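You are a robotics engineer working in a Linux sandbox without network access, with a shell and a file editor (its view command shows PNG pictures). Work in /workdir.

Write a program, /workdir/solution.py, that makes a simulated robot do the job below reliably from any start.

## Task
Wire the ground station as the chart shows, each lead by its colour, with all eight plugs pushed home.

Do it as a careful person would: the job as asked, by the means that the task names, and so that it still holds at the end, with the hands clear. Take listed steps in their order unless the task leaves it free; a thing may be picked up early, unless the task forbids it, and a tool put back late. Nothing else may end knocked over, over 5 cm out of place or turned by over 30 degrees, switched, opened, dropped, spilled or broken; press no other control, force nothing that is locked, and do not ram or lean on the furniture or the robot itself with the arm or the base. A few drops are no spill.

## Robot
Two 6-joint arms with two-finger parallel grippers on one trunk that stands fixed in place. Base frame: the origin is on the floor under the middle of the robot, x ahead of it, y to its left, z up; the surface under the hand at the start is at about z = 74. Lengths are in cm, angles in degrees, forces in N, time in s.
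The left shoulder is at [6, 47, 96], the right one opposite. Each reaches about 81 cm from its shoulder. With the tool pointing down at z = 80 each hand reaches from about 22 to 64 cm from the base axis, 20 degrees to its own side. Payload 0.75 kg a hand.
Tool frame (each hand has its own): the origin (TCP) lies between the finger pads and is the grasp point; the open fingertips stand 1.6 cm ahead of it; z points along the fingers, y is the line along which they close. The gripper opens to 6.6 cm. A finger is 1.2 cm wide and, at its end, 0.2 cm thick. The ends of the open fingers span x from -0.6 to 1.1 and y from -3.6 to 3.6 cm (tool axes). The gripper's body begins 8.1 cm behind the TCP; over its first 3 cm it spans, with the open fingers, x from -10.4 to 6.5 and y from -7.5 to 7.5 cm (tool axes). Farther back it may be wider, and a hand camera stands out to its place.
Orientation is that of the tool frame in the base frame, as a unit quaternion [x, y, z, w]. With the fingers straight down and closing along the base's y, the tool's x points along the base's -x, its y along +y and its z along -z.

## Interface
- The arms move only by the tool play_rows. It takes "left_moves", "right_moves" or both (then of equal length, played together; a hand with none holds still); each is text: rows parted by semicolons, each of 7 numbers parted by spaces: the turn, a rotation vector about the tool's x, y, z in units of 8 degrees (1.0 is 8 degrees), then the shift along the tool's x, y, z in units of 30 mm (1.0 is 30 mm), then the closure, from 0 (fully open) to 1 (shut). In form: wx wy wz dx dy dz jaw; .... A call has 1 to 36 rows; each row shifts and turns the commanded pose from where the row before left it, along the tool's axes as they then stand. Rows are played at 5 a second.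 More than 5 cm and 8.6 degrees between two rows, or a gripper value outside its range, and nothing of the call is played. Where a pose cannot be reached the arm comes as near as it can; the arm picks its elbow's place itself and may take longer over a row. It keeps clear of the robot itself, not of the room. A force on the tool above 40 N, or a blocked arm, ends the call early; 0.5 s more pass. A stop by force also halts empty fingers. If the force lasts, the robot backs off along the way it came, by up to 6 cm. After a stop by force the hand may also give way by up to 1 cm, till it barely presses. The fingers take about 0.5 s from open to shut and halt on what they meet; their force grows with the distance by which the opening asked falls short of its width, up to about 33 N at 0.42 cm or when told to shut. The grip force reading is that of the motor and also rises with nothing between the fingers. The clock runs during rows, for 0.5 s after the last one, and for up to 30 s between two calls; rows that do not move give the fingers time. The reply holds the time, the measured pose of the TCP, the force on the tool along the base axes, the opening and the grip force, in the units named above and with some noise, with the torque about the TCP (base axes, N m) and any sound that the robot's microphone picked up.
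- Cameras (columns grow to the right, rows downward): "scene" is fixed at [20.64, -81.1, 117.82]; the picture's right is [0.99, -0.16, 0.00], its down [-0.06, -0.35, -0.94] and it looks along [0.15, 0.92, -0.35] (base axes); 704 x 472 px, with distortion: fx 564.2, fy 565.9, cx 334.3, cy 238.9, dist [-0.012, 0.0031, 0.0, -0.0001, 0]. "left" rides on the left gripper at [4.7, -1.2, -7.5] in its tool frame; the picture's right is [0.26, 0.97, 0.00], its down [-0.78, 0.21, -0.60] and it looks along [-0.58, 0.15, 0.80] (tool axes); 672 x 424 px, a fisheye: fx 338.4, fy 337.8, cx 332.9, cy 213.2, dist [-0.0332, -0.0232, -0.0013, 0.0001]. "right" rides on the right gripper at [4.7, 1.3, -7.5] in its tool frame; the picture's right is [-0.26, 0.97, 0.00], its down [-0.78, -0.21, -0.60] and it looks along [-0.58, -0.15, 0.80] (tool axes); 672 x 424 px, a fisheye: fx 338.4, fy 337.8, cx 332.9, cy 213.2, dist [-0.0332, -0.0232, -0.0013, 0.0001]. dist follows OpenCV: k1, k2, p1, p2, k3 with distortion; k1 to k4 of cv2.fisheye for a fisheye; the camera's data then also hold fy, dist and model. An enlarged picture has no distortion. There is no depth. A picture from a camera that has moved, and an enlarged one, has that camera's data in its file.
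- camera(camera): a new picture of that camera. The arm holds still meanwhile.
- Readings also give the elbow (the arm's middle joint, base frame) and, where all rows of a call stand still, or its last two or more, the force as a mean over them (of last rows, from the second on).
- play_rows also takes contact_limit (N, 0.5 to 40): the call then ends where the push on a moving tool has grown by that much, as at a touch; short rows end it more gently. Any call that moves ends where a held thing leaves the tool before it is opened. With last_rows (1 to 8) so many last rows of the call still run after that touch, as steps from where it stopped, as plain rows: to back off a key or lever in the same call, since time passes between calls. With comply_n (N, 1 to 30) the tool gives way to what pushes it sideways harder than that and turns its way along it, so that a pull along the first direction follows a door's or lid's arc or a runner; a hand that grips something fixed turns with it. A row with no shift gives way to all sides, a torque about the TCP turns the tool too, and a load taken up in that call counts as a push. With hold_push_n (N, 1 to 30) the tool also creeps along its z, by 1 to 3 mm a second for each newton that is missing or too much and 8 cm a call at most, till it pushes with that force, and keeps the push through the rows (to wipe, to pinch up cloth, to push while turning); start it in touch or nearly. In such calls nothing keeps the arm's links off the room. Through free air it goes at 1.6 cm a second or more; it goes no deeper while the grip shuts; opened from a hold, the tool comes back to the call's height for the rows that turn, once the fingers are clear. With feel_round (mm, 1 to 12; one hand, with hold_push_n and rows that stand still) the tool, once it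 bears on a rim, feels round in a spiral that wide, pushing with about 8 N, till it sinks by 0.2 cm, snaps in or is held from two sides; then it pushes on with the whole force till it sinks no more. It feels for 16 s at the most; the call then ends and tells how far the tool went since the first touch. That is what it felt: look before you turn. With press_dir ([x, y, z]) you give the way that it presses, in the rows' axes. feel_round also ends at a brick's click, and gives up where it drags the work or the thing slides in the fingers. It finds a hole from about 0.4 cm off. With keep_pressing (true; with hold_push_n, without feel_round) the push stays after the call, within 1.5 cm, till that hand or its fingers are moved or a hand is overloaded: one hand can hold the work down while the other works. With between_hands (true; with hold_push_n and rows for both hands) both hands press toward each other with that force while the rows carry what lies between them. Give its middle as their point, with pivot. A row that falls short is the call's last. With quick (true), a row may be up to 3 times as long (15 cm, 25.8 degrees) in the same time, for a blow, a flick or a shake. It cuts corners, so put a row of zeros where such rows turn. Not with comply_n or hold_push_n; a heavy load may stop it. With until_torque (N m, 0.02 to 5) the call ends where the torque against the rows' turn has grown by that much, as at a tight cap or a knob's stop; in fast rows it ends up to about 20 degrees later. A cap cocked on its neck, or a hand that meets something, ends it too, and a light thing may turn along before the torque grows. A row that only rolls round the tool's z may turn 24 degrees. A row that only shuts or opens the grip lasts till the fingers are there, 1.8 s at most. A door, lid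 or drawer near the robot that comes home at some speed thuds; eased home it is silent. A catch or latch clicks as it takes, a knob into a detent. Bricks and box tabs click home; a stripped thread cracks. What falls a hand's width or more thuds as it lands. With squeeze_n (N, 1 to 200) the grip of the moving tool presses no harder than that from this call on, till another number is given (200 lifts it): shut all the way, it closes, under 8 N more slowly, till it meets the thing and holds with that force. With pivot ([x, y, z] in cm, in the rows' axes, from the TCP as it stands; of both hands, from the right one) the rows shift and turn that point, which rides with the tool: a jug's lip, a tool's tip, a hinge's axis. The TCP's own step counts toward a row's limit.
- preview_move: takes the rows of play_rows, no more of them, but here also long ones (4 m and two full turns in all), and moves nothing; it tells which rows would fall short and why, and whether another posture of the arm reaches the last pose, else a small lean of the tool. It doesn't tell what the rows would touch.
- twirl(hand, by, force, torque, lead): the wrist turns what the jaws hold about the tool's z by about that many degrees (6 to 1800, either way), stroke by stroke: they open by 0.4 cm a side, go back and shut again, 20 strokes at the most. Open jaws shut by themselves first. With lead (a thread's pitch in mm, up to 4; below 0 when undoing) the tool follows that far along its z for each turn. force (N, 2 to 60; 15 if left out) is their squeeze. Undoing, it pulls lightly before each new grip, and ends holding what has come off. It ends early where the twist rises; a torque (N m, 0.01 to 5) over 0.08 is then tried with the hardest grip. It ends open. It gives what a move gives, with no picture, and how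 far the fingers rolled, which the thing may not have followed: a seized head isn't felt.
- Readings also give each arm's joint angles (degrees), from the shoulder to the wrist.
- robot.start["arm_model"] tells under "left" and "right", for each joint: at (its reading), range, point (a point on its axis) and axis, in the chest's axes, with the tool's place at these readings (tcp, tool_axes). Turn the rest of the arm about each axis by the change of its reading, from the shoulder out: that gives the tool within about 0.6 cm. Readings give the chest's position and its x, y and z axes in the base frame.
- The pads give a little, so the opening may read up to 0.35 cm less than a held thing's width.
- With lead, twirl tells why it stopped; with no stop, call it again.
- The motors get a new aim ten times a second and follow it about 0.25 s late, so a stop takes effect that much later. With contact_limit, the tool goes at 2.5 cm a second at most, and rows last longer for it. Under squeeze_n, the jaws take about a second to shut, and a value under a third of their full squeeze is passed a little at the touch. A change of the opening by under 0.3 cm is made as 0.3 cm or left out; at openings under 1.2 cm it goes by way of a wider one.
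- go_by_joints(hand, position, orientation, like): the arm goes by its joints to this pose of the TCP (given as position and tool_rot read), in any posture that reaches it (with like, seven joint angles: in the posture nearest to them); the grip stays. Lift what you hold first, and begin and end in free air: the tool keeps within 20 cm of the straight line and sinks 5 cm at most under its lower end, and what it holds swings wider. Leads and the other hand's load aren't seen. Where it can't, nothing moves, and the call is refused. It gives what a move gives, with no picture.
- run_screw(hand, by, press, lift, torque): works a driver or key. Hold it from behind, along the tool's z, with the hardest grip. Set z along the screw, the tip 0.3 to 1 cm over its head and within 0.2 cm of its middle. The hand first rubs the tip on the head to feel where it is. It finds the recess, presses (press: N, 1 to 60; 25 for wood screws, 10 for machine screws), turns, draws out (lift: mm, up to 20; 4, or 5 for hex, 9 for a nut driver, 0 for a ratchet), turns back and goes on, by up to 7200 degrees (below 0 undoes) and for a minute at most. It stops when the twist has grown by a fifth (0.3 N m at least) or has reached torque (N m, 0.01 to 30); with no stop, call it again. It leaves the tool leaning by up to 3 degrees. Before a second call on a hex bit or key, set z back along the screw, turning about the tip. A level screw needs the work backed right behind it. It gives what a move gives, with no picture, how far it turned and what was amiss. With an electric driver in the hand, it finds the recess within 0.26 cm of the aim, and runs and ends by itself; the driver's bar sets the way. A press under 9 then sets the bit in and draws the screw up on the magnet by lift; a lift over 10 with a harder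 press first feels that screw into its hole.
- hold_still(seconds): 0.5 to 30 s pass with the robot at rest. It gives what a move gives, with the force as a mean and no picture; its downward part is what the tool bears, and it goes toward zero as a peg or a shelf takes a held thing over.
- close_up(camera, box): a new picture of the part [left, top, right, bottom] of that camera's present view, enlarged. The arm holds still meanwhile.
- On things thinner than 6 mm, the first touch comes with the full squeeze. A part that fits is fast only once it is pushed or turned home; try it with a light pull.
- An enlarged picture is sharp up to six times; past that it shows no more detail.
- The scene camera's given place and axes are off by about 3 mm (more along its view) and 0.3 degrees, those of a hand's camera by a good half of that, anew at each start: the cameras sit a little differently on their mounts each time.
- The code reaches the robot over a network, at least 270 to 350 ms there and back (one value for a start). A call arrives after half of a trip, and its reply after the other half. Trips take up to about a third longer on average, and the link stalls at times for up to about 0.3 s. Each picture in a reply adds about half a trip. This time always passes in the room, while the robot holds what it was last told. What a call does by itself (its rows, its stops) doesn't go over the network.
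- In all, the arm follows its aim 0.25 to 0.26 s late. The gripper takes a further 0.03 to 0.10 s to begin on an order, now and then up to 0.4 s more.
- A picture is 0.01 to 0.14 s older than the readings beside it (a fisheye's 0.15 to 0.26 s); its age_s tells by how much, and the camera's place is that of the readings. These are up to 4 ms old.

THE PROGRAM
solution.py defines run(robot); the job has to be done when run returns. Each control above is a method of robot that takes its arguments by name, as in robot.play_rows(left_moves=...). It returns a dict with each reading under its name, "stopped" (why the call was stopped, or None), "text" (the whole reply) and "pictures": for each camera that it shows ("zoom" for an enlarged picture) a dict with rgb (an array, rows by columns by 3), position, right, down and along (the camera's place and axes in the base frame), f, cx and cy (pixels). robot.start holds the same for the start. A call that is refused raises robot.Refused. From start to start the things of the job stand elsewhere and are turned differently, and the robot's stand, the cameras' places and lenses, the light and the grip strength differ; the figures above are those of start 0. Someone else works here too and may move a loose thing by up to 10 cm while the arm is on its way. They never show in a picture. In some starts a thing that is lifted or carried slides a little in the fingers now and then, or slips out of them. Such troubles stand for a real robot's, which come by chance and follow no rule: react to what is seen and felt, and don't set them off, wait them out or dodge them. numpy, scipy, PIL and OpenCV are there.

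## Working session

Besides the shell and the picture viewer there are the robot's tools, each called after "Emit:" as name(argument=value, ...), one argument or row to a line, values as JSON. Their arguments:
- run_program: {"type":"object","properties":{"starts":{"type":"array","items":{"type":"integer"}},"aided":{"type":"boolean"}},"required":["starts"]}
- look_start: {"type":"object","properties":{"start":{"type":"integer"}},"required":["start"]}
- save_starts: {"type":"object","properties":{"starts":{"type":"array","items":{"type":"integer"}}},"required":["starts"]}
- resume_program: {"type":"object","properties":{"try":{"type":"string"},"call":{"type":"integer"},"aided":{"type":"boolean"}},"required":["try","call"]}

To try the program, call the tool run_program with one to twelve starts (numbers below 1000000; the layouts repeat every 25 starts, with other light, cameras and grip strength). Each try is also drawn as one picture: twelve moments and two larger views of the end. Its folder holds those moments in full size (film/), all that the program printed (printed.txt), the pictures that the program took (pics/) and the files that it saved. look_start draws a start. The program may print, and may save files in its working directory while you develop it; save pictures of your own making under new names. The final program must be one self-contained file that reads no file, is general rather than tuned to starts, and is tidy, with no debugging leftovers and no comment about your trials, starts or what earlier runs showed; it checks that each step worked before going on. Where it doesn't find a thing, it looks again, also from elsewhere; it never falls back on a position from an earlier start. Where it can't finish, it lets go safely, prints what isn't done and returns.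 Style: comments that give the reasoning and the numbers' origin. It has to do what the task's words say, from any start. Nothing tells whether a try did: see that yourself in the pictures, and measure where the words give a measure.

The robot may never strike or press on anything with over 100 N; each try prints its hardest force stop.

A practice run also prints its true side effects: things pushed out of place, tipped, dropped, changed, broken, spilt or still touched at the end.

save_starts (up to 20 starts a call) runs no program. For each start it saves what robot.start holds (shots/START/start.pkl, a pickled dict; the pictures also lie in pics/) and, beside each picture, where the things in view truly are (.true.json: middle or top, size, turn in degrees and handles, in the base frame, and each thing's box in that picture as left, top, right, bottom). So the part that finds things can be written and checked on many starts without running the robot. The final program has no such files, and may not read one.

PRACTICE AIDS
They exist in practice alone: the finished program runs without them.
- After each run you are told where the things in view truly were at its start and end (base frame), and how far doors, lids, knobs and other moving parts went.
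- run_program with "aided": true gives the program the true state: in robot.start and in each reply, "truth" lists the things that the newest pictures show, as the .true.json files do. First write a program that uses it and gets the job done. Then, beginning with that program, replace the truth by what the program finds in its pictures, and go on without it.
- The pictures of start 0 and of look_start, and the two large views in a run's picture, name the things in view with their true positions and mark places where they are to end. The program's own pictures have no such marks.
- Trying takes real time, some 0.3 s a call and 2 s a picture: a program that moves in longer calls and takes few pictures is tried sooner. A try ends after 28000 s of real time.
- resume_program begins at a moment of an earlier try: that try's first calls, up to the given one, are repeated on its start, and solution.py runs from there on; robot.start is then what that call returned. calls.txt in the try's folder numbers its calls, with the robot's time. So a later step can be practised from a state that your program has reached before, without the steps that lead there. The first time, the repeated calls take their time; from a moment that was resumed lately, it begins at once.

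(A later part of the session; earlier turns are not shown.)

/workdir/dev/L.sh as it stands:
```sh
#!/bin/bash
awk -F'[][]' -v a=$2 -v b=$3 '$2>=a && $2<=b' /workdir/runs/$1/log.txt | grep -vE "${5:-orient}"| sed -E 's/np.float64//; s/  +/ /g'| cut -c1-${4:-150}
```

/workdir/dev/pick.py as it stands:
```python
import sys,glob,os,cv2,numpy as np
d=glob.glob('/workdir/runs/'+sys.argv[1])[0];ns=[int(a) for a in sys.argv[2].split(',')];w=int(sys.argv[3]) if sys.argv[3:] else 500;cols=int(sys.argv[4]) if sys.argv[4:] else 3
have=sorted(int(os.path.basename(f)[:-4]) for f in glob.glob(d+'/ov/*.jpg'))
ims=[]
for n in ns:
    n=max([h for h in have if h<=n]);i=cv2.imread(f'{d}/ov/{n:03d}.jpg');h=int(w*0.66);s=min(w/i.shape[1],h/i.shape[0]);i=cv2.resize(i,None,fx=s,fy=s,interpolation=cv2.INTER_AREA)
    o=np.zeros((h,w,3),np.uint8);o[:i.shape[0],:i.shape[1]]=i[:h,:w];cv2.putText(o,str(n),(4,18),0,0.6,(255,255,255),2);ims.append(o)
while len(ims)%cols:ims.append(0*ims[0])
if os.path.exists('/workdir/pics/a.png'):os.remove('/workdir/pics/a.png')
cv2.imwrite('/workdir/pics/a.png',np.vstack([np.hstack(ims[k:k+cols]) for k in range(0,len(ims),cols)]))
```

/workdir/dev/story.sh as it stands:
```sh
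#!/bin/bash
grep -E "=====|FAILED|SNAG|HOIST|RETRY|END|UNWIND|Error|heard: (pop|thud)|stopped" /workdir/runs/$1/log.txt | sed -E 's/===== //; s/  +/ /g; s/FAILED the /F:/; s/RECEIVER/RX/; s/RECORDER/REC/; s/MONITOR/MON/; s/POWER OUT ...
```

Emit:
run_program(
  starts=[50,51,70,71,57,59,61,63,64,49,58,72],
)

```text
start 50: the program ran to its end; ended at 1300 s after 601 calls; force stops 0; side effects: none; picture: runs/022_start50/film.png
truly, at the start (base frame, cm): power lead middle [30.9, -4.9, 74.3]; power plug middle [40.1, 2.8, 74.7], turned -68.0 degrees; power plug middle [42.8, -3.8, 74.7], turned -68.0 degrees; power lead middle [34.1, 20.7, 74.3]; power plug middle [45.6, 24.3, 74.7], turned -90.0 degrees; power plug middle [45.5, 17.1, 74.7], turned -90.0 degrees; video lead middle [34.8, -17.4, 74.3]; video plug middle [45.4, -11.1, 74.7], turned -76.0 degrees; video plug middle [47.1, -18.1, 74.7], turned -76.0 degrees; video lead middle [27.2, -22.3, 74.4]; video plug middle [39.5, -22.4, 74.7], turned -107.0 degrees; video plug middle [37.4, -29.3, 74.7], turned -107.0 degrees; propeller carton middle [42.0, 36.0, 74.9], turned -6.0 degrees; brown pizza-style box right front ear middle [32.6, 46.4, 74.1], turned to -0.0 degrees (shut 90.0, open 0.0); wiring chart middle [72.3, 5.7, 87.3], turned -84.0 degrees; brown pizza-style box right side middle [41.8, 46.4, 74.1], turned to 0.0 degrees (shut 90.0, open 0.0)
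truly, at the end (base frame, cm): power lead middle [39.5, 3.6, 76.4]; power plug middle [49.2, 11.6, 78.4], turned -89.0 degrees; power plug middle [49.3, 4.2, 78.4], turned -90.0 degrees; power lead middle [41.3, 4.1, 77.0]; power plug middle [49.2, -8.6, 78.5], turned -91.0 degrees; power plug middle [49.2, 16.4, 78.4], turned -89.0 degrees; video lead middle [43.8, -12.1, 78.2]; video plug middle [49.5, -22.2, 78.4], turned -91.0 degrees; video plug middle [49.5, -0.6, 78.4], turned 86.0 degrees; video lead middle [38.2, -20.3, 76.2]; video plug middle [49.5, -14.6, 78.4], turned -90.0 degrees; video plug middle [49.5, -27.0, 78.4], turned -90.0 degrees; propeller carton middle [42.0, 36.0, 74.9], turned -6.0 degrees; brown pizza-style box right front ear middle [32.6, 46.4, 74.1], turned to -0.0 degrees (shut 90.0, open 0.0); brown pizza-style box right side middle [41.8, 46.4, 74.1], turned to 0.0 degrees (shut 90.0, open 0.0); brown pizza-style box front wall middle [32.8, 57.5, 74.1], turned to -0.0 degrees (shut 90.0, open 0.0)
truly, parts that move: brown pizza-style box right front ear turns from 90 (shut) to 0 (open) degrees: -0 at the start, -0 to -0 on the way, -0 at the end; brown pizza-style box right side turns from 90 (shut) to 0 (open) degrees: 0 at the start, 0 to 0 on the way, 0 at the end; brown pizza-style box wall top turns from 90 (shut) to 0 (open) degrees: -0 at the start, -0 to -0 on the way, -0 at the end; brown pizza-style box right back ear turns from 90 (shut) to 0 (open) degrees: 0 at the start, 0 to 0 on the way, 0 at the end; brown pizza-style box front wall turns from 90 (shut) to 0 (open) degrees: -0 at the start, -0 to -0 on the way, -0 at the end

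start 51: the program ran to its end; ended at 664 s after 335 calls; force stops 0; side effects: none; picture: runs/022_start51/film.png
truly, at the start (base frame, cm): power lead middle [27.8, 9.8, 74.3]; power plug middle [39.7, 8.0, 74.7], turned -116.0 degrees; power plug middle [36.5, 1.6, 74.7], turned -116.0 degrees; power lead middle [26.9, 21.7, 74.3]; power plug middle [38.9, 22.3, 74.7], turned -105.0 degrees; power plug middle [37.1, 15.4, 74.7], turned -105.0 degrees; video lead middle [27.1, -4.3, 74.3]; video plug middle [39.3, -3.6, 74.7], turned -104.0 degrees; video plug middle [37.5, -10.6, 74.7], turned -104.0 degrees; video lead middle [29.2, -27.5, 74.3]; video plug middle [38.1, -19.1, 74.7], turned -64.0 degrees; video plug middle [41.3, -25.5, 74.7], turned -64.0 degrees; propeller carton middle [37.0, 41.0, 74.9], turned -6.0 degrees; wiring chart middle [66.6, 13.6, 87.3], turned -90.0 degrees
truly, at the end (base frame, cm): power lead middle [35.4, 8.8, 76.8]; power plug middle [44.3, 9.2, 78.4], turned -90.0 degrees; power plug middle [44.2, 16.5, 78.4], turned -88.0 degrees; power lead middle [34.7, 8.9, 76.5]; power plug middle [44.2, 21.4, 78.5], turned -90.0 degrees; power plug middle [44.3, -3.6, 78.4], turned -91.0 degrees; video lead middle [34.2, -6.3, 76.2]; video plug middle [44.5, 4.4, 78.4], turned -90.0 degrees; video plug middle [44.5, -17.2, 78.4], turned -90.0 degrees; video lead middle [33.2, -15.6, 76.2]; video plug middle [44.5, -9.6, 78.4], turned -90.0 degrees; video plug middle [44.5, -22.0, 78.4], turned -90.0 degrees; propeller carton middle [37.0, 41.0, 74.9], turned -6.0 degrees; brown pizza-style box right front ear middle [27.6, 51.4, 74.1], turned to -0.0 degrees (shut 90.0, open 0.0); brown pizza-style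 box right side middle [36.8, 51.4, 74.1], turned to 0.0 degrees (shut 90.0, open 0.0); brown pizza-style box right back ear middle [45.9, 51.5, 74.1], turned to 0.0 degrees (shut 90.0, open 0.0)
truly, parts that move: brown pizza-style box right side turns from 90 (shut) to 0 (open) degrees: 0 at the start, 0 to 0 on the way, 0 at the end; brown pizza-style box right front ear turns from 90 (shut) to 0 (open) degrees: -0 at the start, -0 to -0 on the way, -0 at the end; brown pizza-style box right back ear turns from 90 (shut) to 0 (open) degrees: 0 at the start, 0 to 0 on the way, 0 at the end

start 70: the program ran to its end; ended at 664 s after 326 calls; force stops 0; side effects: none; picture: runs/022_start70/film.png
truly, at the start (base frame, cm): power lead middle [30.6, 1.7, 74.3]; power plug middle [42.6, 3.0, 74.7], turned -101.0 degrees; power plug middle [41.2, -4.1, 74.7], turned -101.0 degrees; power lead middle [27.0, 13.7, 74.3]; power plug middle [38.9, 15.9, 74.7], turned -97.0 degrees; power plug middle [38.0, 8.7, 74.7], turned -97.0 degrees; video lead middle [31.9, -15.6, 74.3]; video plug middle [43.0, -10.5, 74.7], turned -82.0 degrees; video plug middle [44.0, -17.6, 74.7], turned -82.0 degrees; video lead middle [34.6, -32.1, 74.3]; video plug middle [42.4, -22.7, 74.7], turned -57.0 degrees; video plug middle [46.4, -28.7, 74.7], turned -57.0 degrees; wiring chart middle [77.4, -11.0, 87.3], turned -104.0 degrees; propeller carton middle [42.0, 36.0, 74.9], turned -6.0 degrees
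truly, at the end (base frame, cm): power lead middle [39.0, 5.0, 76.9]; power plug middle [49.3, 11.6, 78.4], turned -90.0 degrees; power plug middle [49.3, 4.2, 78.5], turned -90.0 degrees; power lead middle [39.7, 4.0, 76.8]; power plug middle [49.2, 16.4, 78.4], turned -88.0 degrees; power plug middle [49.3, -8.6, 78.4], turned -90.0 degrees; video lead middle [39.9, -12.1, 77.6]; video plug middle [49.5, -22.2, 78.4], turned 35.0 degrees; video plug middle [49.5, -0.6, 78.4], turned -90.0 degrees; video lead middle [38.2, -20.6, 76.2]; video plug middle [49.5, -14.6, 78.4], turned -90.0 degrees; video plug middle [49.5, -27.0, 78.4], turned -90.0 degrees; propeller carton middle [42.0, 36.0, 74.9], turned -6.0 degrees; brown pizza-style box right side middle [41.8, 46.4, 74.1], turned to 0.0 degrees (shut 90.0, open 0.0); brown pizza-style box right back ear middle [50.9, 46.5, 74.1], turned to 0.0 degrees (shut 90.0, open 0.0); brown pizza-style box middle [41.8, 57.5, 74.1], turned -90.0 degrees
truly, parts that move: brown pizza-style box right front ear turns from 90 (shut) to 0 (open) degrees: -0 at the start, -0 to -0 on the way, -0 at the end; brown pizza-style box right side turns from 90 (shut) to 0 (open) degrees: 0 at the start, 0 to 0 on the way, 0 at the end; brown pizza-style box wall top turns from 90 (shut) to 0 (open) degrees: -0 at the start, -0 to -0 on the way, -0 at the end; brown pizza-style box right back ear turns from 90 (shut) to 0 (open) degrees: 0 at the start, 0 to 0 on the way, 0 at the end; brown pizza-style box right lid wing turns from 90 (shut) to 0 (open) degrees: 0 at the start, 0 to 0 on the way, 0 at the end

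start 71: the program ran to its end; ended at 889 s after 453 calls; force stops 2, the hardest at 40 N; side effects: none; picture: runs/022_start71/film.png
truly, at the start (base frame, cm): power lead middle [30.2, 5.2, 74.4]; power plug middle [42.7, 8.4, 74.7], turned -93.0 degrees; power plug middle [40.5, 2.5, 74.7], turned -80.0 degrees; power lead middle [27.5, 13.6, 74.3]; power plug middle [37.8, 19.8, 74.7], turned -76.0 degrees; power plug middle [39.5, 12.8, 74.7], turned -76.0 degrees; video lead middle [31.8, -3.5, 74.4]; video plug middle [43.4, -5.1, 74.7], turned -116.0 degrees; video plug middle [41.2, -12.0, 74.7], turned -118.0 degrees; video lead middle [34.0, -26.1, 74.3]; video plug middle [44.2, -19.2, 74.7], turned -73.0 degrees; video plug middle [46.3, -26.1, 74.7], turned -73.0 degrees
truly, at the end (base frame, cm): power lead middle [39.6, 3.9, 76.2]; power plug middle [49.3, 11.6, 78.4], turned -89.0 degrees; power plug middle [49.3, 4.2, 78.4], turned -90.0 degrees; power lead middle [39.7, 3.9, 76.6]; power plug middle [49.3, 16.4, 78.4], turned -90.0 degrees; power plug middle [49.2, -8.6, 78.5], turned -90.0 degrees; video lead middle [39.3, -10.5, 76.3]; video plug middle [49.5, -0.6, 78.4], turned -90.0 degrees; video plug middle [49.5, -22.2, 78.4], turned -91.0 degrees; video lead middle [38.2, -21.0, 76.2]; video plug middle [49.5, -14.6, 78.4], turned -90.0 degrees; video plug middle [49.5, -27.0, 78.4], turned -90.0 degrees; propeller carton middle [42.0, 36.0, 74.9], turned -6.0 degrees; brown pizza-style box right front ear middle [32.6, 46.4, 74.1], turned to -0.0 degrees (shut 90.0, open 0.0); brown pizza-style box right side middle [41.8, 46.4, 74.1], turned to 0.0 degrees (shut 90.0, open 0.0); brown pizza-style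 box front wall middle [32.8, 57.5, 74.1], turned to -0.0 degrees (shut 90.0, open 0.0)
truly, parts that move: brown pizza-style box right front ear turns from 90 (shut) to 0 (open) degrees: -0 at the start, -0 to -0 on the way, -0 at the end; brown pizza-style box right side turns from 90 (shut) to 0 (open) degrees: 0 at the start, 0 to 0 on the way, 0 at the end; brown pizza-style box wall top turns from 90 (shut) to 0 (open) degrees: -0 at the start, -0 to -0 on the way, -0 at the end; brown pizza-style box right back ear turns from 90 (shut) to 0 (open) degrees: 0 at the start, 0 to 0 on the way, 0 at the end; brown pizza-style box front wall turns from 90 (shut) to 0 (open) degrees: -0 at the start, -0 to -0 on the way, -0 at the end

start 57: the program ran to its end; ended at 790 s after 394 calls; force stops 0; side effects: none; picture: runs/022_start57/film.png
truly, at the start (base frame, cm): power lead middle [36.3, -13.4, 74.4]; power plug middle [45.8, -6.1, 74.7], turned -68.0 degrees; power plug middle [47.6, -11.2, 74.7], turned -61.0 degrees; power lead middle [34.5, 7.5, 74.3]; power plug middle [46.4, 5.1, 74.7], turned -118.0 degrees; power plug middle [42.9, -1.2, 74.7], turned -119.0 degrees; video lead middle [39.0, -19.5, 74.4]; video plug middle [52.0, -19.7, 74.7], turned -102.0 degrees; video plug middle [48.2, -26.2, 74.7], turned -102.0 degrees; video lead middle [31.2, -39.4, 74.3]; video plug middle [39.8, -30.7, 74.7], turned -62.0 degrees; video plug middle [43.2, -37.0, 74.7], turned -62.0 degrees; propeller carton middle [47.0, 26.0, 74.9], turned -6.0 degrees; brown pizza-style box right front ear middle [37.6, 36.4, 74.1], turned to -0.0 degrees (shut 90.0, open 0.0)
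truly, at the end (base frame, cm): power lead middle [44.2, -5.8, 76.3]; power plug middle [54.3, 1.6, 78.4], turned -89.0 degrees; power plug middle [54.3, -5.8, 78.4], turned -89.0 degrees; power lead middle [44.7, -6.0, 76.7]; power plug middle [54.3, 6.4, 78.4], turned -89.0 degrees; power plug middle [54.3, -18.6, 78.4], turned -90.0 degrees; video lead middle [44.7, -19.6, 76.2]; video plug middle [54.5, -10.6, 78.4], turned -90.0 degrees; video plug middle [54.5, -32.2, 78.4], turned -90.0 degrees; video lead middle [43.4, -29.7, 76.1]; video plug middle [54.5, -24.6, 78.4], turned -90.0 degrees; video plug middle [54.5, -37.0, 78.4], turned -91.0 degrees; brown pizza-style box front wall middle [37.8, 47.5, 74.1], turned to -0.0 degrees (shut 90.0, open 0.0); brown pizza-style box right side middle [46.8, 36.4, 74.1], turned to 0.0 degrees (shut 90.0, open 0.0); propeller carton middle [47.0, 26.0, 74.9], turned -6.0 degrees; brown pizza-style box middle [46.8, 47.5, 74.1], turned -90.0 degrees
truly, parts that move: brown pizza-style box right front ear turns from 90 (shut) to 0 (open) degrees: -0 at the start, -0 to -0 on the way, -0 at the end; brown pizza-style box inner wall turns from 90 (shut) to 0 (open) degrees: -0 at the start, -0 to -0 on the way, -0 at the end; brown pizza-style box wall top turns from 90 (shut) to 0 (open) degrees: -0 at the start, -0 to -0 on the way, -0 at the end; brown pizza-style box front wall turns from 90 (shut) to 0 (open) degrees: -0 at the start, -0 to -0 on the way, -0 at the end; brown pizza-style box right side turns from 90 (shut) to 0 (open) degrees: 0 at the start, 0 to 0 on the way, 0 at the end; brown pizza-style box right back ear turns from 90 (shut) to 0 (open) degrees: 0 at the start, 0 to 0 on the way, 0 at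 the end; brown pizza-style box right lid wing turns from 90 (shut) to 0 (open) degrees: 0 at the start, 0 to 0 on the way, 0 at the end

start 59: the program ran to its end; ended at 594 s after 317 calls; force stops 0; side effects: none; picture: runs/022_start59/film.png
truly, at the start (base frame, cm): power lead middle [28.8, -6.8, 74.3]; power plug middle [40.0, -2.5, 74.7], turned -86.0 degrees; power plug middle [40.5, -9.7, 74.7], turned -86.0 degrees; power lead middle [27.9, -4.0, 74.4]; power plug middle [38.8, 1.0, 74.7], turned -83.0 degrees; power plug middle [39.8, -6.1, 74.7], turned -83.0 degrees; video lead middle [28.6, -25.5, 74.3]; video plug middle [39.4, -20.2, 74.7], turned -76.0 degrees; video plug middle [40.9, -26.6, 74.7], turned -80.0 degrees; video lead middle [29.0, -38.1, 74.3]; video plug middle [40.5, -35.3, 74.7], turned -89.0 degrees; video plug middle [40.9, -40.6, 74.7], turned -90.0 degrees; propeller carton middle [42.0, 26.0, 74.9], turned -6.0 degrees
truly, at the end (base frame, cm): power lead middle [39.2, -4.9, 76.7]; power plug middle [49.3, 1.6, 78.4], turned -90.0 degrees; power plug middle [49.3, -5.8, 78.5], turned -90.0 degrees; power lead middle [39.8, -6.3, 76.5]; power plug middle [49.3, 6.4, 78.4], turned -88.0 degrees; power plug middle [49.2, -18.6, 78.4], turned -90.0 degrees; video lead middle [41.2, -21.3, 76.9]; video plug middle [49.5, -32.2, 78.4], turned -91.0 degrees; video plug middle [49.5, -10.6, 78.4], turned -90.0 degrees; video lead middle [38.2, -30.5, 76.3]; video plug middle [49.5, -24.6, 78.4], turned -90.0 degrees; video plug middle [49.5, -37.0, 78.4], turned -90.0 degrees; brown pizza-style box right front ear middle [32.6, 36.4, 74.1], turned to -0.0 degrees (shut 90.0, open 0.0);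 brown pizza-style box right side middle [41.8, 36.4, 74.1], turned to 0.0 degrees (shut 90.0, open 0.0); brown pizza-style box wall top middle [30.0, 47.5, 74.1], turned to -0.0 degrees (shut 90.0, open 0.0); brown pizza-style box front wall middle [32.8, 47.5, 74.1], turned to -0.0 degrees (shut 90.0, open 0.0)
truly, parts that move: brown pizza-style box right front ear turns from 90 (shut) to 0 (open) degrees: -0 at the start, -0 to -0 on the way, -0 at the end; brown pizza-style box wall top turns from 90 (shut) to 0 (open) degrees: -0 at the start, -0 to -0 on the way, -0 at the end; brown pizza-style box inner wall turns from 90 (shut) to 0 (open) degrees: -0 at the start, -0 to -0 on the way, -0 at the end; brown pizza-style box front wall turns from 90 (shut) to 0 (open) degrees: -0 at the start, -0 to -0 on the way, -0 at the end; brown pizza-style box right side turns from 90 (shut) to 0 (open) degrees: 0 at the start, 0 to 0 on the way, 0 at the end; brown pizza-style box right back ear turns from 90 (shut) to 0 (open) degrees: 0 at the start, 0 to 0 on the way, 0 at the end; brown pizza-style box right lid wing turns from 90 (shut) to 0 (open) degrees: 0 at the start, 0 to 0 on the way, 0 at the end

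start 61: the program ran to its end; ended at 717 s after 366 calls; force stops 0; side effects: none; picture: runs/022_start61/film.png
truly, at the start (base frame, cm): power lead middle [29.4, 9.3, 74.3]; power plug middle [41.2, 7.3, 74.7], turned -117.0 degrees; power plug middle [38.0, 0.8, 74.7], turned -117.0 degrees; power lead middle [35.7, 19.6, 74.3]; power plug middle [47.8, 18.6, 74.7], turned -112.0 degrees; power plug middle [45.0, 11.9, 74.7], turned -112.0 degrees; video lead middle [29.6, -5.2, 74.3]; video plug middle [41.8, -6.5, 74.7], turned -113.0 degrees; video plug middle [39.0, -13.1, 74.7], turned -113.0 degrees; video lead middle [35.5, -16.3, 74.3]; video plug middle [47.5, -20.0, 74.7], turned -130.0 degrees; video plug middle [42.9, -25.6, 74.7], turned -130.0 degrees; propeller carton middle [42.0, 36.0, 74.9], turned -6.0 degrees
truly, at the end (base frame, cm): power lead middle [38.1, 7.5, 76.4]; power plug middle [49.3, 11.6, 78.5], turned -90.0 degrees; power plug middle [49.3, 4.2, 78.4], turned -90.0 degrees; power lead middle [39.8, 3.9, 76.4]; power plug middle [49.3, 16.4, 78.4], turned -90.0 degrees; power plug middle [49.3, -8.6, 78.4], turned -90.0 degrees; video lead middle [41.2, -11.3, 76.9]; video plug middle [49.5, -22.2, 78.4], turned -90.0 degrees; video plug middle [49.5, -0.6, 78.4], turned -89.0 degrees; video lead middle [38.3, -21.8, 76.2]; video plug middle [49.5, -14.6, 78.4], turned -90.0 degrees; video plug middle [49.5, -27.0, 78.4], turned -90.0 degrees; propeller carton middle [42.0, 36.0, 74.9], turned -6.0 degrees; brown pizza-style box right lid wing middle [59.7, 47.5, 74.1], turned to 0.0 degrees (shut 90.0, open 0.0); brown pizza-style box lid middle [59.5, 57.5, 74.1], turned to -0.0 degrees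 (shut 90.0, open 0.0)
truly, parts that move: brown pizza-style box right front ear turns from 90 (shut) to 0 (open) degrees: -0 at the start, -0 to -0 on the way, -0 at the end; brown pizza-style box right side turns from 90 (shut) to 0 (open) degrees: 0 at the start, 0 to 0 on the way, 0 at the end; brown pizza-style box wall top turns from 90 (shut) to 0 (open) degrees: -0 at the start, -0 to -0 on the way, -0 at the end; brown pizza-style box right back ear turns from 90 (shut) to 0 (open) degrees: 0 at the start, 0 to 0 on the way, 0 at the end; brown pizza-style box right lid wing turns from 90 (shut) to 0 (open) degrees: 0 at the start, 0 to 0 on the way, 0 at the end; brown pizza-style box lid turns from 90 (shut) to 0 (open) degrees: -0 at the start, -0 to -0 on the way, -0 at the end

start 63: the program ran to its end; ended at 750 s after 372 calls; force stops 0; side effects: none; picture: runs/022_start63/film.png
truly, at the start (base frame, cm): power lead middle [28.2, -0.6, 74.3]; power plug middle [40.2, 0.1, 74.7], turned -104.0 degrees; power plug middle [38.4, -6.8, 74.7], turned -104.0 degrees; power lead middle [36.3, 18.7, 74.3]; power plug middle [47.7, 14.7, 74.7], turned -127.0 degrees; power plug middle [43.4, 8.9, 74.7], turned -127.0 degrees; video lead middle [30.6, -19.3, 74.3]; video plug middle [41.0, -12.9, 74.7], turned -75.0 degrees; video plug middle [42.8, -19.9, 74.7], turned -76.0 degrees; video lead middle [32.5, -37.6, 74.3]; video plug middle [40.9, -28.7, 74.7], turned -60.0 degrees; video plug middle [44.5, -34.9, 74.7], turned -61.0 degrees; propeller carton middle [42.0, 31.0, 74.9], turned -6.0 degrees
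truly, at the end (base frame, cm): power lead middle [39.2, -0.1, 76.8]; power plug middle [49.2, 6.6, 78.4], turned -90.0 degrees; power plug middle [49.3, -0.8, 78.4], turned -90.0 degrees; power lead middle [39.7, -1.3, 76.6]; power plug middle [49.3, 11.3, 78.4], turned -88.0 degrees; power plug middle [49.2, -13.6, 78.4], turned -90.0 degrees; video lead middle [41.2, -16.4, 77.0]; video plug middle [49.5, -27.2, 78.4], turned -90.0 degrees; video plug middle [49.5, -5.6, 78.4], turned -89.0 degrees; video lead middle [38.2, -25.6, 76.2]; video plug middle [49.5, -19.6, 78.4], turned -90.0 degrees; video plug middle [49.5, -32.0, 78.4], turned -90.0 degrees; brown pizza-style box right front ear middle [32.6, 41.4, 74.1], turned to -0.0 degrees (shut 90.0, open 0.0); propeller carton middle [42.0, 31.0, 74.9], turned -6.0 degrees; brown pizza-style box right side middle [41.8, 41.4, 74.1], turned to 0.0 degrees (shut 90.0, open 0.0); brown pizza-style box wall top middle [30.0, 52.5, 74.1], turned to -0.0 degrees (shut 90.0, open 0.0)
truly, parts that move: brown pizza-style box right front ear turns from 90 (shut) to 0 (open) degrees: -0 at the start, -0 to -0 on the way, -0 at the end; brown pizza-style box right side turns from 90 (shut) to 0 (open) degrees: 0 at the start, 0 to 0 on the way, 0 at the end; brown pizza-style box wall top turns from 90 (shut) to 0 (open) degrees: -0 at the start, -0 to -0 on the way, -0 at the end; brown pizza-style box right back ear turns from 90 (shut) to 0 (open) degrees: 0 at the start, 0 to 0 on the way, 0 at the end; brown pizza-style box right lid wing turns from 90 (shut) to 0 (open) degrees: 0 at the start, 0 to 0 on the way, 0 at the end

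start 64: the program ran to its end; ended at 614 s after 323 calls; force stops 0; side effects: none; picture: runs/022_start64/film.png
truly, at the start (base frame, cm): power lead middle [31.8, -7.3, 76.4]; power plug middle [39.5, 0.3, 74.7], turned -79.0 degrees; power plug middle [43.8, -5.2, 74.9], turned 11.0 degrees; power lead middle [29.0, 5.8, 74.3]; power plug middle [38.5, 13.3, 74.7], turned -69.0 degrees; power plug middle [41.0, 6.6, 74.7], turned -69.0 degrees; video lead middle [32.8, -12.9, 74.3]; video plug middle [45.6, -12.0, 74.7], turned -96.0 degrees; video plug middle [42.9, -18.2, 74.7], turned -101.0 degrees; video lead middle [29.4, -29.6, 74.3]; video plug middle [40.8, -24.8, 74.7], turned -84.0 degrees; video plug middle [41.5, -32.0, 74.7], turned -84.0 degrees; propeller carton middle [42.0, 31.0, 74.9], turned -6.0 degrees; brown pizza-style box right front ear middle [32.6, 41.4, 74.1], turned to -0.0 degrees (shut 90.0, open 0.0); brown pizza-style box right side middle [41.8, 41.4, 74.1], turned to 0.0 degrees (shut 90.0, open 0.0)
truly, at the end (base frame, cm): power lead middle [38.1, 3.6, 76.3]; power plug middle [49.3, 6.6, 78.4], turned -90.0 degrees; power plug middle [49.3, -0.8, 78.4], turned -90.0 degrees; power lead middle [39.7, -1.2, 76.8]; power plug middle [49.2, 11.4, 78.5], turned -90.0 degrees; power plug middle [49.3, -13.6, 78.4], turned -90.0 degrees; video lead middle [41.2, -16.4, 76.9]; video plug middle [49.5, -27.2, 78.4], turned -90.0 degrees; video plug middle [49.5, -5.6, 78.4], turned -89.0 degrees; video lead middle [38.2, -26.0, 76.1]; video plug middle [49.5, -19.6, 78.4], turned -90.0 degrees; video plug middle [49.5, -32.0, 78.4], turned -90.0 degrees; brown pizza-style box right front ear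 middle [32.6, 41.4, 74.1], turned to -0.0 degrees (shut 90.0, open 0.0); propeller carton middle [42.0, 31.0, 74.9], turned -6.0 degrees; brown pizza-style box right side middle [41.8, 41.4, 74.1], turned to 0.0 degrees (shut 90.0, open 0.0); brown pizza-style box wall top middle [30.0, 52.5, 74.1], turned to -0.0 degrees (shut 90.0, open 0.0)
truly, parts that move: brown pizza-style box right front ear turns from 90 (shut) to 0 (open) degrees: -0 at the start, -0 to -0 on the way, -0 at the end; brown pizza-style box right side turns from 90 (shut) to 0 (open) degrees: 0 at the start, 0 to 0 on the way, 0 at the end; brown pizza-style box wall top turns from 90 (shut) to 0 (open) degrees: -0 at the start, -0 to -0 on the way, -0 at the end; brown pizza-style box right back ear turns from 90 (shut) to 0 (open) degrees: 0 at the start, 0 to 0 on the way, 0 at the end; brown pizza-style box right lid wing turns from 90 (shut) to 0 (open) degrees: 0 at the start, 0 to 0 on the way, 0 at the end; brown pizza-style box front wall turns from 90 (shut) to 0 (open) degrees: -0 at the start, -0 to -0 on the way, -0 at the end

start 49: the program ran to its end; ended at 875 s after 434 calls; force stops 0; side effects: none; picture: runs/022_start49/film.png
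truly, at the start (base frame, cm): power lead middle [31.5, 7.1, 74.3]; power plug middle [42.9, 3.7, 74.7], turned -123.0 degrees; power plug middle [39.0, -2.3, 74.7], turned -123.0 degrees; power lead middle [26.5, 10.2, 74.4]; power plug middle [37.3, 16.1, 74.7], turned -76.0 degrees; power plug middle [38.2, 9.0, 74.7], turned -79.0 degrees; video lead middle [33.1, -9.5, 74.3]; video plug middle [45.2, -11.0, 74.7], turned -114.0 degrees; video plug middle [42.3, -17.6, 74.7], turned -114.0 degrees; video lead middle [28.8, -18.9, 74.3]; video plug middle [40.4, -22.9, 74.7], turned -126.0 degrees; video plug middle [36.2, -28.7, 74.7], turned -126.0 degrees; propeller carton middle [42.0, 36.0, 74.9], turned -6.0 degrees
truly, at the end (base frame, cm): power lead middle [39.0, 7.7, 76.2]; power plug middle [49.3, 4.2, 78.4], turned -90.0 degrees; power plug middle [49.3, 11.6, 78.4], turned -90.0 degrees; power lead middle [39.9, 3.7, 76.8]; power plug middle [49.2, 16.4, 78.5], turned -91.0 degrees; power plug middle [49.3, -8.6, 78.4], turned -91.0 degrees; video lead middle [41.2, -11.3, 77.0]; video plug middle [49.5, -22.2, 78.4], turned -91.0 degrees; video plug middle [49.5, -0.6, 78.4], turned -89.0 degrees; video lead middle [38.2, -20.6, 76.2]; video plug middle [49.5, -14.6, 78.4], turned -90.0 degrees; video plug middle [49.5, -27.0, 78.4], turned -90.0 degrees; propeller carton middle [42.0, 36.0, 74.9], turned -6.0 degrees; brown pizza-style box right lid wing middle [59.7, 47.5, 74.1], turned to 0.0 degrees (shut 90.0, open 0.0); brown pizza-style box lid middle [59.5, 57.5, 74.1], turned to -0.0 degrees (shut 90.0, open 0.0)
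truly, parts that move: brown pizza-style box right front ear turns from 90 (shut) to 0 (open) degrees: -0 at the start, -0 to -0 on the way, -0 at the end; brown pizza-style box right side turns from 90 (shut) to 0 (open) degrees: 0 at the start, 0 to 0 on the way, 0 at the end; brown pizza-style box wall top turns from 90 (shut) to 0 (open) degrees: -0 at the start, -0 to -0 on the way, -0 at the end; brown pizza-style box right back ear turns from 90 (shut) to 0 (open) degrees: 0 at the start, 0 to 0 on the way, 0 at the end; brown pizza-style box right lid wing turns from 90 (shut) to 0 (open) degrees: 0 at the start, 0 to 0 on the way, 0 at the end; brown pizza-style box lid turns from 90 (shut) to 0 (open) degrees: -0 at the start, -0 to -0 on the way, -0 at the end

start 58: the program ran to its end; ended at 1170 s after 467 calls; force stops 7, the hardest at 53 N; side effects: none; picture: runs/022_start58/film.png
truly, at the start (base frame, cm): power lead middle [29.2, -2.9, 74.3]; power plug middle [38.4, 4.8, 74.7], turned -67.0 degrees; power plug middle [41.2, -1.8, 74.7], turned -67.0 degrees; power lead middle [31.0, 12.0, 74.3]; power plug middle [39.1, 20.9, 74.7], turned -60.0 degrees; power plug middle [42.7, 14.7, 74.7], turned -60.0 degrees; video lead middle [28.3, -13.8, 74.3]; video plug middle [38.1, -6.4, 74.7], turned -70.0 degrees; video plug middle [40.5, -13.2, 74.7], turned -70.0 degrees; video lead middle [26.1, -26.3, 74.3]; video plug middle [37.9, -23.3, 74.7], turned -93.0 degrees; video plug middle [37.6, -30.5, 74.7], turned -93.0 degrees; propeller carton middle [37.0, 36.0, 74.9], turned -6.0 degrees; brown pizza-style box right side middle [36.8, 46.4, 74.1], turned to 0.0 degrees (shut 90.0, open 0.0); brown pizza-style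 box right front ear middle [27.6, 46.4, 74.1], turned to -0.0 degrees (shut 90.0, open 0.0); wiring chart middle [72.0, 4.7, 87.3], turned -91.0 degrees
truly, at the end (base frame, cm): power lead middle [34.0, 7.1, 76.3]; power plug middle [44.3, 4.2, 78.4], turned -90.0 degrees; power plug middle [44.3, 11.6, 78.4], turned -90.0 degrees; power lead middle [34.8, 3.7, 76.6]; power plug middle [44.2, 16.4, 78.5], turned -90.0 degrees; power plug middle [44.3, -8.6, 78.4], turned -90.0 degrees; video lead middle [34.2, -11.4, 76.2]; video plug middle [44.5, -0.6, 78.4], turned -90.0 degrees; video plug middle [44.5, -22.2, 78.4], turned -90.0 degrees; video lead middle [33.2, -20.5, 76.3]; video plug middle [44.5, -14.6, 78.4], turned -90.0 degrees; video plug middle [44.5, -27.0, 78.4], turned -90.0 degrees; propeller carton middle [37.0, 36.0, 74.9], turned -6.0 degrees; brown pizza-style box right front ear middle [27.6, 46.4, 74.1], turned to -0.0 degrees (shut 90.0, open 0.0); brown pizza-style box right side middle [36.8, 46.4, 74.1], turned to 0.0 degrees (shut 90.0, open 0.0); brown pizza-style box right back ear middle [45.9, 46.5, 74.1], turned to 0.0 degrees (shut 90.0, open 0.0)
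truly, parts that move: brown pizza-style box right side turns from 90 (shut) to 0 (open) degrees: 0 at the start, 0 to 0 on the way, 0 at the end; brown pizza-style box right front ear turns from 90 (shut) to 0 (open) degrees: -0 at the start, -0 to -0 on the way, -0 at the end; brown pizza-style box right back ear turns from 90 (shut) to 0 (open) degrees: 0 at the start, 0 to 0 on the way, 0 at the end

start 72: the program ran to its end; ended at 574 s after 307 calls; force stops 0; side effects: none; picture: runs/022_start72/film.png
truly, at the start (base frame, cm): power lead middle [36.0, -10.4, 74.3]; power plug middle [47.2, -6.2, 74.7], turned -87.0 degrees; power plug middle [47.7, -13.4, 74.7], turned -87.0 degrees; power lead middle [32.8, -0.2, 74.3]; power plug middle [41.1, 8.6, 74.7], turned -61.0 degrees; power plug middle [44.6, 2.3, 74.7], turned -61.0 degrees; video lead middle [26.9, -15.2, 74.4]; video plug middle [36.9, -10.8, 74.7], turned -85.0 degrees; video plug middle [39.7, -14.9, 74.7], turned -77.0 degrees; video lead middle [34.8, -41.9, 74.3]; video plug middle [43.0, -32.8, 74.7], turned -59.0 degrees; video plug middle [46.7, -39.0, 74.7], turned -59.0 degrees; propeller carton middle [42.0, 26.0, 74.9], turned -6.0 degrees; wiring chart middle [71.2, -20.2, 87.3], turned -90.0 degrees; brown pizza-style box right front ear middle [32.6, 36.4, 74.1], turned to -0.0 degrees (shut 90.0, open 0.0); brown pizza-style box right side middle [41.8, 36.4, 74.1], turned to 0.0 degrees (shut 90.0, open 0.0)
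truly, at the end (base frame, cm): power lead middle [38.1, -1.5, 76.4]; power plug middle [49.3, 1.6, 78.4], turned -91.0 degrees; power plug middle [49.2, -5.8, 78.4], turned -90.0 degrees; power lead middle [39.7, -6.1, 76.8]; power plug middle [49.3, 6.4, 78.4], turned -90.0 degrees; power plug middle [49.3, -18.6, 78.4], turned -90.0 degrees; video lead middle [39.1, -21.4, 76.4]; video plug middle [49.5, -10.6, 78.4], turned -90.0 degrees; video plug middle [49.5, -32.2, 78.4], turned -90.0 degrees; video lead middle [38.2, -30.6, 76.2]; video plug middle [49.5, -24.6, 78.4], turned -90.0 degrees; video plug middle [49.5, -37.0, 78.4], turned -90.0 degrees; brown pizza-style box right front ear middle [32.6, 36.4, 74.1], turned to -0.0 degrees (shut 90.0, open 0.0); brown pizza-style box right side middle [41.8, 36.4, 74.1], turned to 0.0 degrees (shut 90.0, open 0.0); brown pizza-style box wall top middle [30.0, 47.5, 74.1], turned to -0.0 degrees (shut 90.0, open 0.0); brown pizza-style box front wall middle [32.8, 47.5, 74.1], turned to -0.0 degrees (shut 90.0, open 0.0)
truly, parts that move: brown pizza-style box right front ear turns from 90 (shut) to 0 (open) degrees: -0 at the start, -0 to -0 on the way, -0 at the end; brown pizza-style box right side turns from 90 (shut) to 0 (open) degrees: 0 at the start, 0 to 0 on the way, 0 at the end; brown pizza-style box wall top turns from 90 (shut) to 0 (open) degrees: -0 at the start, -0 to -0 on the way, -0 at the end; brown pizza-style box inner wall turns from 90 (shut) to 0 (open) degrees: -0 at the start, -0 to -0 on the way, -0 at the end; brown pizza-style box front wall turns from 90 (shut) to 0 (open) degrees: -0 at the start, -0 to -0 on the way, -0 at the end; brown pizza-style box right back ear turns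 from 90 (shut) to 0 (open) degrees: 0 at the start, 0 to 0 on the way, 0 at the end; brown pizza-style box right lid wing turns from 90 (shut) to 0 (open) degrees: 0 at the start, 0 to 0 on the way, 0 at the end
```

```bash
cd /workdir; for s in 50 71 58 49 57 63 61; do echo "== $s"; dev/story.sh 022_start$s; done
```

```text
== 50
[5] black [-4.8 21.9] L25 P A;[40] red [-10.5 8.2] L25 P B;[72] red [-7.2 2. ] L25 RX DC IN;[102] yellow [ -3.5 -12.8] R25 [-11. -3.];[117] yellow [-6.7 -6.4] R25 RX AV OUT;[155] white [-12.7 -17.8] R25 MON AV IN;[187] yellow [-5. 5.] R25 REC AV IN;[189] FAILED a seated plug leaves the fingers no room;[189] red RX DC IN L25 [-11. 7.5];[201] pop;[217] white [-13. -23.7] R25 REC AV OUT;[248] yellow [-4.8 5.2] R35 REC AV IN;[250] F:moved;[250] yellow [-4.2 5.1] R15 REC AV IN;[252] F:moved;[252] yellow [-5. 5.4] R-25 [-17. -3.];[262] pop;[268] F:drag;[277] yellow RX AV OUT R25 RECEIVER AV OUT;[283] F:socket is empty;[300] yellow [-7.1 5.2] L-25 [-13. 1.5];[318] yellow [-17.6 8.2] R25 REC AV IN;[329] F:plug sits badly in the fingers;[339] yellow [-18.1 7.6] R15 REC AV IN;[374] red [-10.9 6.6] L25 RX DC IN;[406] yellow [-11.8 -11.6] R15 RX AV OUT;[409] F:moved;[409] black [-5.3 29. ] L-25 [-17. 4.5];[412] F:moved;[414] yellow [-11. -10.6] R25 RX AV OUT;[427] F:drag;[431] yellow [-11.9 -6.5] R15 RX AV OUT;[461] black [-5. 29.5] L25 [-17. 4.5];[476] black [-16.6 5.2] L35 MON DC IN;[503] STOP blocked;[504] RETRY;[528] STOP blocked;[529] RETRY;[532] F:plug does not go in;[538] UNWIND;[541] black [-11.5 2.8] R15 MON DC IN;[601] END 8;
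== 71
[13] white [ -4.4 -20.9] R15 REC AV OUT;[45] yellow [-9.5 -6.6] R25 [-13. -1.5];[59] white [ -6.7 -14. ] R15 MON AV IN;[91] yellow [-12.7 -1.7] R25 REC AV IN;[125] red [-9.7 3. ] R25 RX DC IN;[157] yellow [-5.1 12.6] R35 RX AV OUT;[159] FAILED a seated plug leaves the fingers no room;[159] red RX DC IN R25 [-15. 9.];[169] pop;[178] yellow [-12.8 7.8] R25 RX AV OUT;[209] black [-10.8 17.8] L25 [-7. 21.];[224] black [-6.7 20.6] L25 [-17. 4.5];[238] red [-7.8 13.7] L25 P B;[271] red [-8. 11.9] L15 RX DC IN;[300] black [-12.5 25. ] L25 P A;[332] black [-14.6 4.1] R25 MON DC IN;[360] STOP force;[361] RETRY;[382] STOP force;[391] black MON DC IN R25 MONITOR DC IN;[453] END 8;
== 58
[15] white [ -7.8 -17.9] R15 [-13. -21.];[29] yellow [-7.7 -1.3] R25 [-11. -6.];[45] yellow [-5.3 -7.9] R25 REC AV IN;[76] red [-4.4 3.3] L25 [-11. 18.];[91] yellow [-10. -5.4] R25 RX AV OUT;[122] white [-12.2 -20.8] R15 MON AV IN;[154] white [ -9.1 -24.3] R25 REC AV OUT;[183] red [-7.6 10. ] L25 RX DC IN;[218] black [-3.1 19.6] L-25 [-15. 24.];[220] F:moved;[222] black [-3. 19.7] L-25 [-13. 25.5];[224] F:moved;[226] black [-2.9 19.8] L-25 [-13. 25.5];[228] F:moved;[230] black [-2.9 19.8] L-25 [-13. 25.5];[232] F:moved;[234] black [-2.9 19.8] L-25 [-13. 25.5];[236] F:moved;[238] black [-3.2 19.6] L-25 [-13. 25.5];[240] F:moved;[242] black [-3. 19.8] L25 MON DC IN;[244] F:moved;[246] black [-2.9 19.8] L35 MON DC IN;[248] F:moved;[249] STOP force;[249] FAILED STOP force;[251] black [-2.9 19.8] L15 MON DC IN;[253] F:moved;[255] black [-3.1 19.7] L25 MON DC IN;[257] F:moved;[259] black [-3.1 19.7] L-25 [-13. 22.5];[261] F:moved;[263] black [-3.1 19.7] L35 MON DC IN;[265] F:moved;[266] STOP force;[266] FAILED STOP force;[268] black [-3.2 19.6] L15 MON DC IN;[271] STOP force;[271] FAILED STOP force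;[271] black [-4.1 19.1] L35 MON DC IN;[273] F:moved;[275] black [-2.9 19.8] L-25 [-13. 22.5];[277] F:moved;[279] black [-2.9 19.8] L25 MON DC IN;[281] F:moved;[283] black [-3. 19.7] L-25 [-13. 22.5];[285] F:moved;[287] black [-3.2 19.6] L15 MON DC IN;[290] STOP force;[290] FAILED STOP force;[290] black [-4.2 19.1] L35 MON DC IN;[292] F:moved;[294] black [-2.9 19.8] L-25 [-13. 22.5];[296] F:moved;[298] black [-2.9 19.8] L25 MON DC IN;[300] F:moved;[302] black [-3.1 19.7] L-25 [-13. 22.5];[304] F:moved;[306] black [-2.9 19.8] L15 MON DC IN;[308] F:moved;[310] black [-2.9 19.8] L25 [-11. 22.5];[312] F:moved;[314] black [-2.9 19.8] L15 [-13. 25.5];[316] F:moved;[318] black [-2.9 19.8] L25 MON DC IN;[320] F:moved;[322] black [-3.2 19.6] L35 MON DC IN;[325] STOP force;[325] FAILED STOP force;[325] black [-3.2 19.6] L-25 [-13. 22.5];[327] F:moved;[329] black [-2.9 19.8] L35 [-7. -1.5];[331] F:moved;[332] STOP force;[332] FAILED STOP force;[334] black [-3.1 19.7] L15 MON DC IN;[336] F:moved;[338] black [-3. 19.8] L0 [-13. 25.5];[343] STOP force;[343] FAILED STOP force;[346] black [-2.6 18.9] L25 MON DC IN;[379] red [-12.8 17.3] L25 P B;[410] black [-6.3 26. ] L25 P A;[467] END 8;
== 49
[10] black [-12.5 14.2] L25 [-15. 10.5];[24] red [-11.8 3.1] L25 P B;[63] yellow [ -8.4 -12.2] R35 RX AV OUT;[93] white [-10.2 -17.4] R25 MON AV IN;[128] white [-14.3 -23.2] R25 REC AV OUT;[160] yellow [-5.6 -5.2] R25 REC AV IN;[192] black [-11.5 11.3] L35 MON DC IN;[224] black [-12.4 21.5] L25 P A;[255] red [-5.4 12. ] L25 RX DC IN;[261] F:fingers missed the plug;[264] red [-5.7 12. ] L35 RX DC IN;[266] F:moved;[266] red [-4.9 11.5] L15 RX DC IN;[268] FAILED a seated plug leaves the fingers no room;[268] red P B L25 [-7. 27.];[278] pop;[287] red [-5. 11.8] L25 RX DC IN;[324] red [-8. 23.4] L25 P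 B;[326] FAILED a seated plug leaves the fingers no room;[326] black P A L25 [-15. 21.];[337] pop;[346] red [-8.4 22. ] L15 P B;[377] black [-15.1 20.7] L25 P A;[434] END 8;
== 57
[5] black [-9.1 20.2] L25 P A;[41] black [-12.6 14.1] R25 [-15. 4.5];[58] red [-9.7 9. ] R25 P B;[91] red [-7.8 3.8] R25 RX DC IN;[121] yellow [ -7.5 -10.7] R25 [-11. -6.];[123] F:moved;[123] yellow [ -7.2 -10. ] R25 REC AV IN;[155] white [-15.8 -15.4] R15 MON AV IN;[188] white [-11.3 -21.5] R25 REC AV OUT;[222] black [-13.8 4.5] R25 [-7. -3.];[226] SNAG RX DC IN 0.0 1.32;[234] F:drag;[236] yellow [-1.2 -3.6] R0 [-11. -25.5];[238] F:moved;[238] black [-17.6 2.7] R15 [-7. -3.];[252] yellow [-1.2 -3.6] R-25 [-21. -25.5];[254] FAILED a seated plug leaves the fingers no room;[254] yellow REC AV IN R25 [-15. -4.5];[266] pop;[275] yellow [-2.7 -3.6] R25 RX AV OUT;[309] black [-7.5 -0.6] R25 MON DC IN;[339] yellow [-16.1 -10.5] R25 REC AV IN;[394] END 8;
== 63
[15] black [-7.1 19.1] L25 P A;[49] red [-10.3 10.5] L25 P B;[81] red [-11.7 3.6] R35 RX DC IN;[113] yellow [-10. -2.3] R15 RX AV OUT;[115] F:moved;[115] yellow [-8. -9.4] R25 RX AV OUT;[150] white [ -9.7 -18.5] R15 MON AV IN;[183] white [ -5.8 -24.1] R15 REC AV OUT;[214] yellow [-9.1 -2. ] R25 REC AV IN;[245] black [-2.7 24.9] L25 [-9. 27.];[248] FAILED a seated plug leaves the fingers no room;[248] black P A L25 [-9. 24.];[258] pop;[267] black [-3.7 24.9] L0 [-15. 25.5];[269] F:moved;[269] black [-8.5 24. ] L15 [-19. 6.];[283] black [-4.2 24.1] L25 P A;[316] black [-18.2 6.4] R15 MON DC IN;[372] END 8;
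== 61
[7] black [-5.4 17.1] L25 [-9. 21.];[27] red [-9.3 12.5] L25 P B;[61] red [-12.6 6.1] L25 RX DC IN;[92] white [ -8.2 -20. ] R25 REC AV OUT;[125] yellow [-11.6 -7.8] R25 RX AV OUT;[158] white [ -3.1 -15. ] R35 MON AV IN;[189] yellow [-8.3 -0.6] R15 REC AV IN;[222] black [-8.6 20.6] L35 MON DC IN;[256] black [-3.7 21.8] L25 P A;[258] FAILED a seated plug leaves the fingers no room;[258] red P B L25 [-7. 27.];[268] pop;[277] black [-5.9 19.7] L35 P A;[309] red [-6.6 27.2] L25 P B;[366] END 8;
```

```bash
cd /workdir; dev/L.sh 022_start58 214 272 210 'orient' | head -48; python dev/pick.py 022_start58 220,222,244,251,270,324 600 3
```

```text
[216] plug [(106, 106), (18, 18), (0, 18)] [-0.02 -0.04 0.04 -0.6 -0.51 0.08]
[216] gap RECEIVER DC IN 0.02 1.0
[218] loose red(-10,17,87:0.91) black(-3,20,-147:0.69) black(-7,25,-129:0.79)
[218] order 25.2 black 20 ('MONITOR DC IN', (40.1)) [0. 0. 0.] [0.4 0. 0. ]
[218] relay 22.8
[218] ===== black [-3.1 19.6] left -25 [-15. 24.]
[220] loose red(-10,17,81:0.97) black(-7,26,33:0.89)
[220] FAILED the plug is not where it was seen
[222] loose red(-10,17,84:1.12) black(-3,20,-150:0.71) black(-6,26,33:1.08)
[222] order 15.3 black 20 ('MONITOR DC IN', (40.1)) [0. 0. 0.] [0. 0. 0.]
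[222] relay 23.0
[222] ===== black [-3. 19.7] left -25 [-13. 25.5]
[224] loose red(-10,17,81:1.05) black(-6,26,33:0.92)
[224] FAILED the plug is not where it was seen
[226] loose red(-10,17,84:1.11) black(-3,20,-150:0.70) black(-6,26,33:1.08)
[226] order 15.3 black 20 ('MONITOR DC IN', (40.1)) [0. 0. 0.] [0. 0. 0.]
[226] relay 28.3
[226] ===== black [-2.9 19.8] left -25 [-13. 25.5]
[228] loose red(-10,17,78:1.05) black(-6,26,33:0.91)
[228] FAILED the plug is not where it was seen
[230] loose red(-10,17,84:1.12) black(-3,20,-150:0.70) black(-6,26,33:1.08)
[230] order 15.3 black 20 ('MONITOR DC IN', (40.1)) [0. 0. 0.] [0. 0. 0.]
[230] relay 33.3
[230] ===== black [-2.9 19.8] left -25 [-13. 25.5]
[232] loose red(-10,17,78:1.06) black(-6,26,33:0.91)
[232] FAILED the plug is not where it was seen
[234] loose red(-10,17,84:1.14) black(-3,20,-150:0.70) black(-6,26,33:1.08)
[234] order 15.3 black 20 ('MONITOR DC IN', (40.1)) [0. 0. 0.] [0. 0. 0.]
[234] relay 38.3
[234] ===== black [-2.9 19.8] left -25 [-13. 25.5]
[236] loose red(-10,17,81:1.04) black(-6,26,33:0.93)
[236] FAILED the plug is not where it was seen
[238] loose red(-10,17,84:1.14) black(-3,20,-147:0.71) black(-6,26,33:1.07)
[238] order 15.3 black 20 ('MONITOR DC IN', (40.1)) [0. 0. 0.] [0. 0. 0.]
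[238] relay 43.0
[238] ===== black [-3.2 19.6] left -25 [-13. 25.5]
[240] loose red(-10,17,81:1.02) black(-6,26,33:0.94)
[240] FAILED the plug is not where it was seen
[242] loose red(-10,17,84:1.14) black(-3,20,-150:0.69) black(-6,26,33:1.06)
[242] order 15.3 black 20 ('MONITOR DC IN', (40.1)) [0. 0. 0.] [0. 0. 0.]
[242] relay 48.0
[242] ===== black [-3. 19.8] left 25 MONITOR DC IN
[244] loose red(-10,17,66:0.94) black(-6,26,33:1.01)
[244] FAILED the plug is not where it was seen
[246] loose red(-10,17,84:1.14) black(-3,20,-150:0.69) black(-6,26,33:1.09)
[246] order 15.3 black 20 ('MONITOR DC IN', (42.5)) [0. 0. 0.] [0. 0. 0.]
[246] relay 50.7
[246] ===== black [-2.9 19.8] left 35 MONITOR DC IN
```

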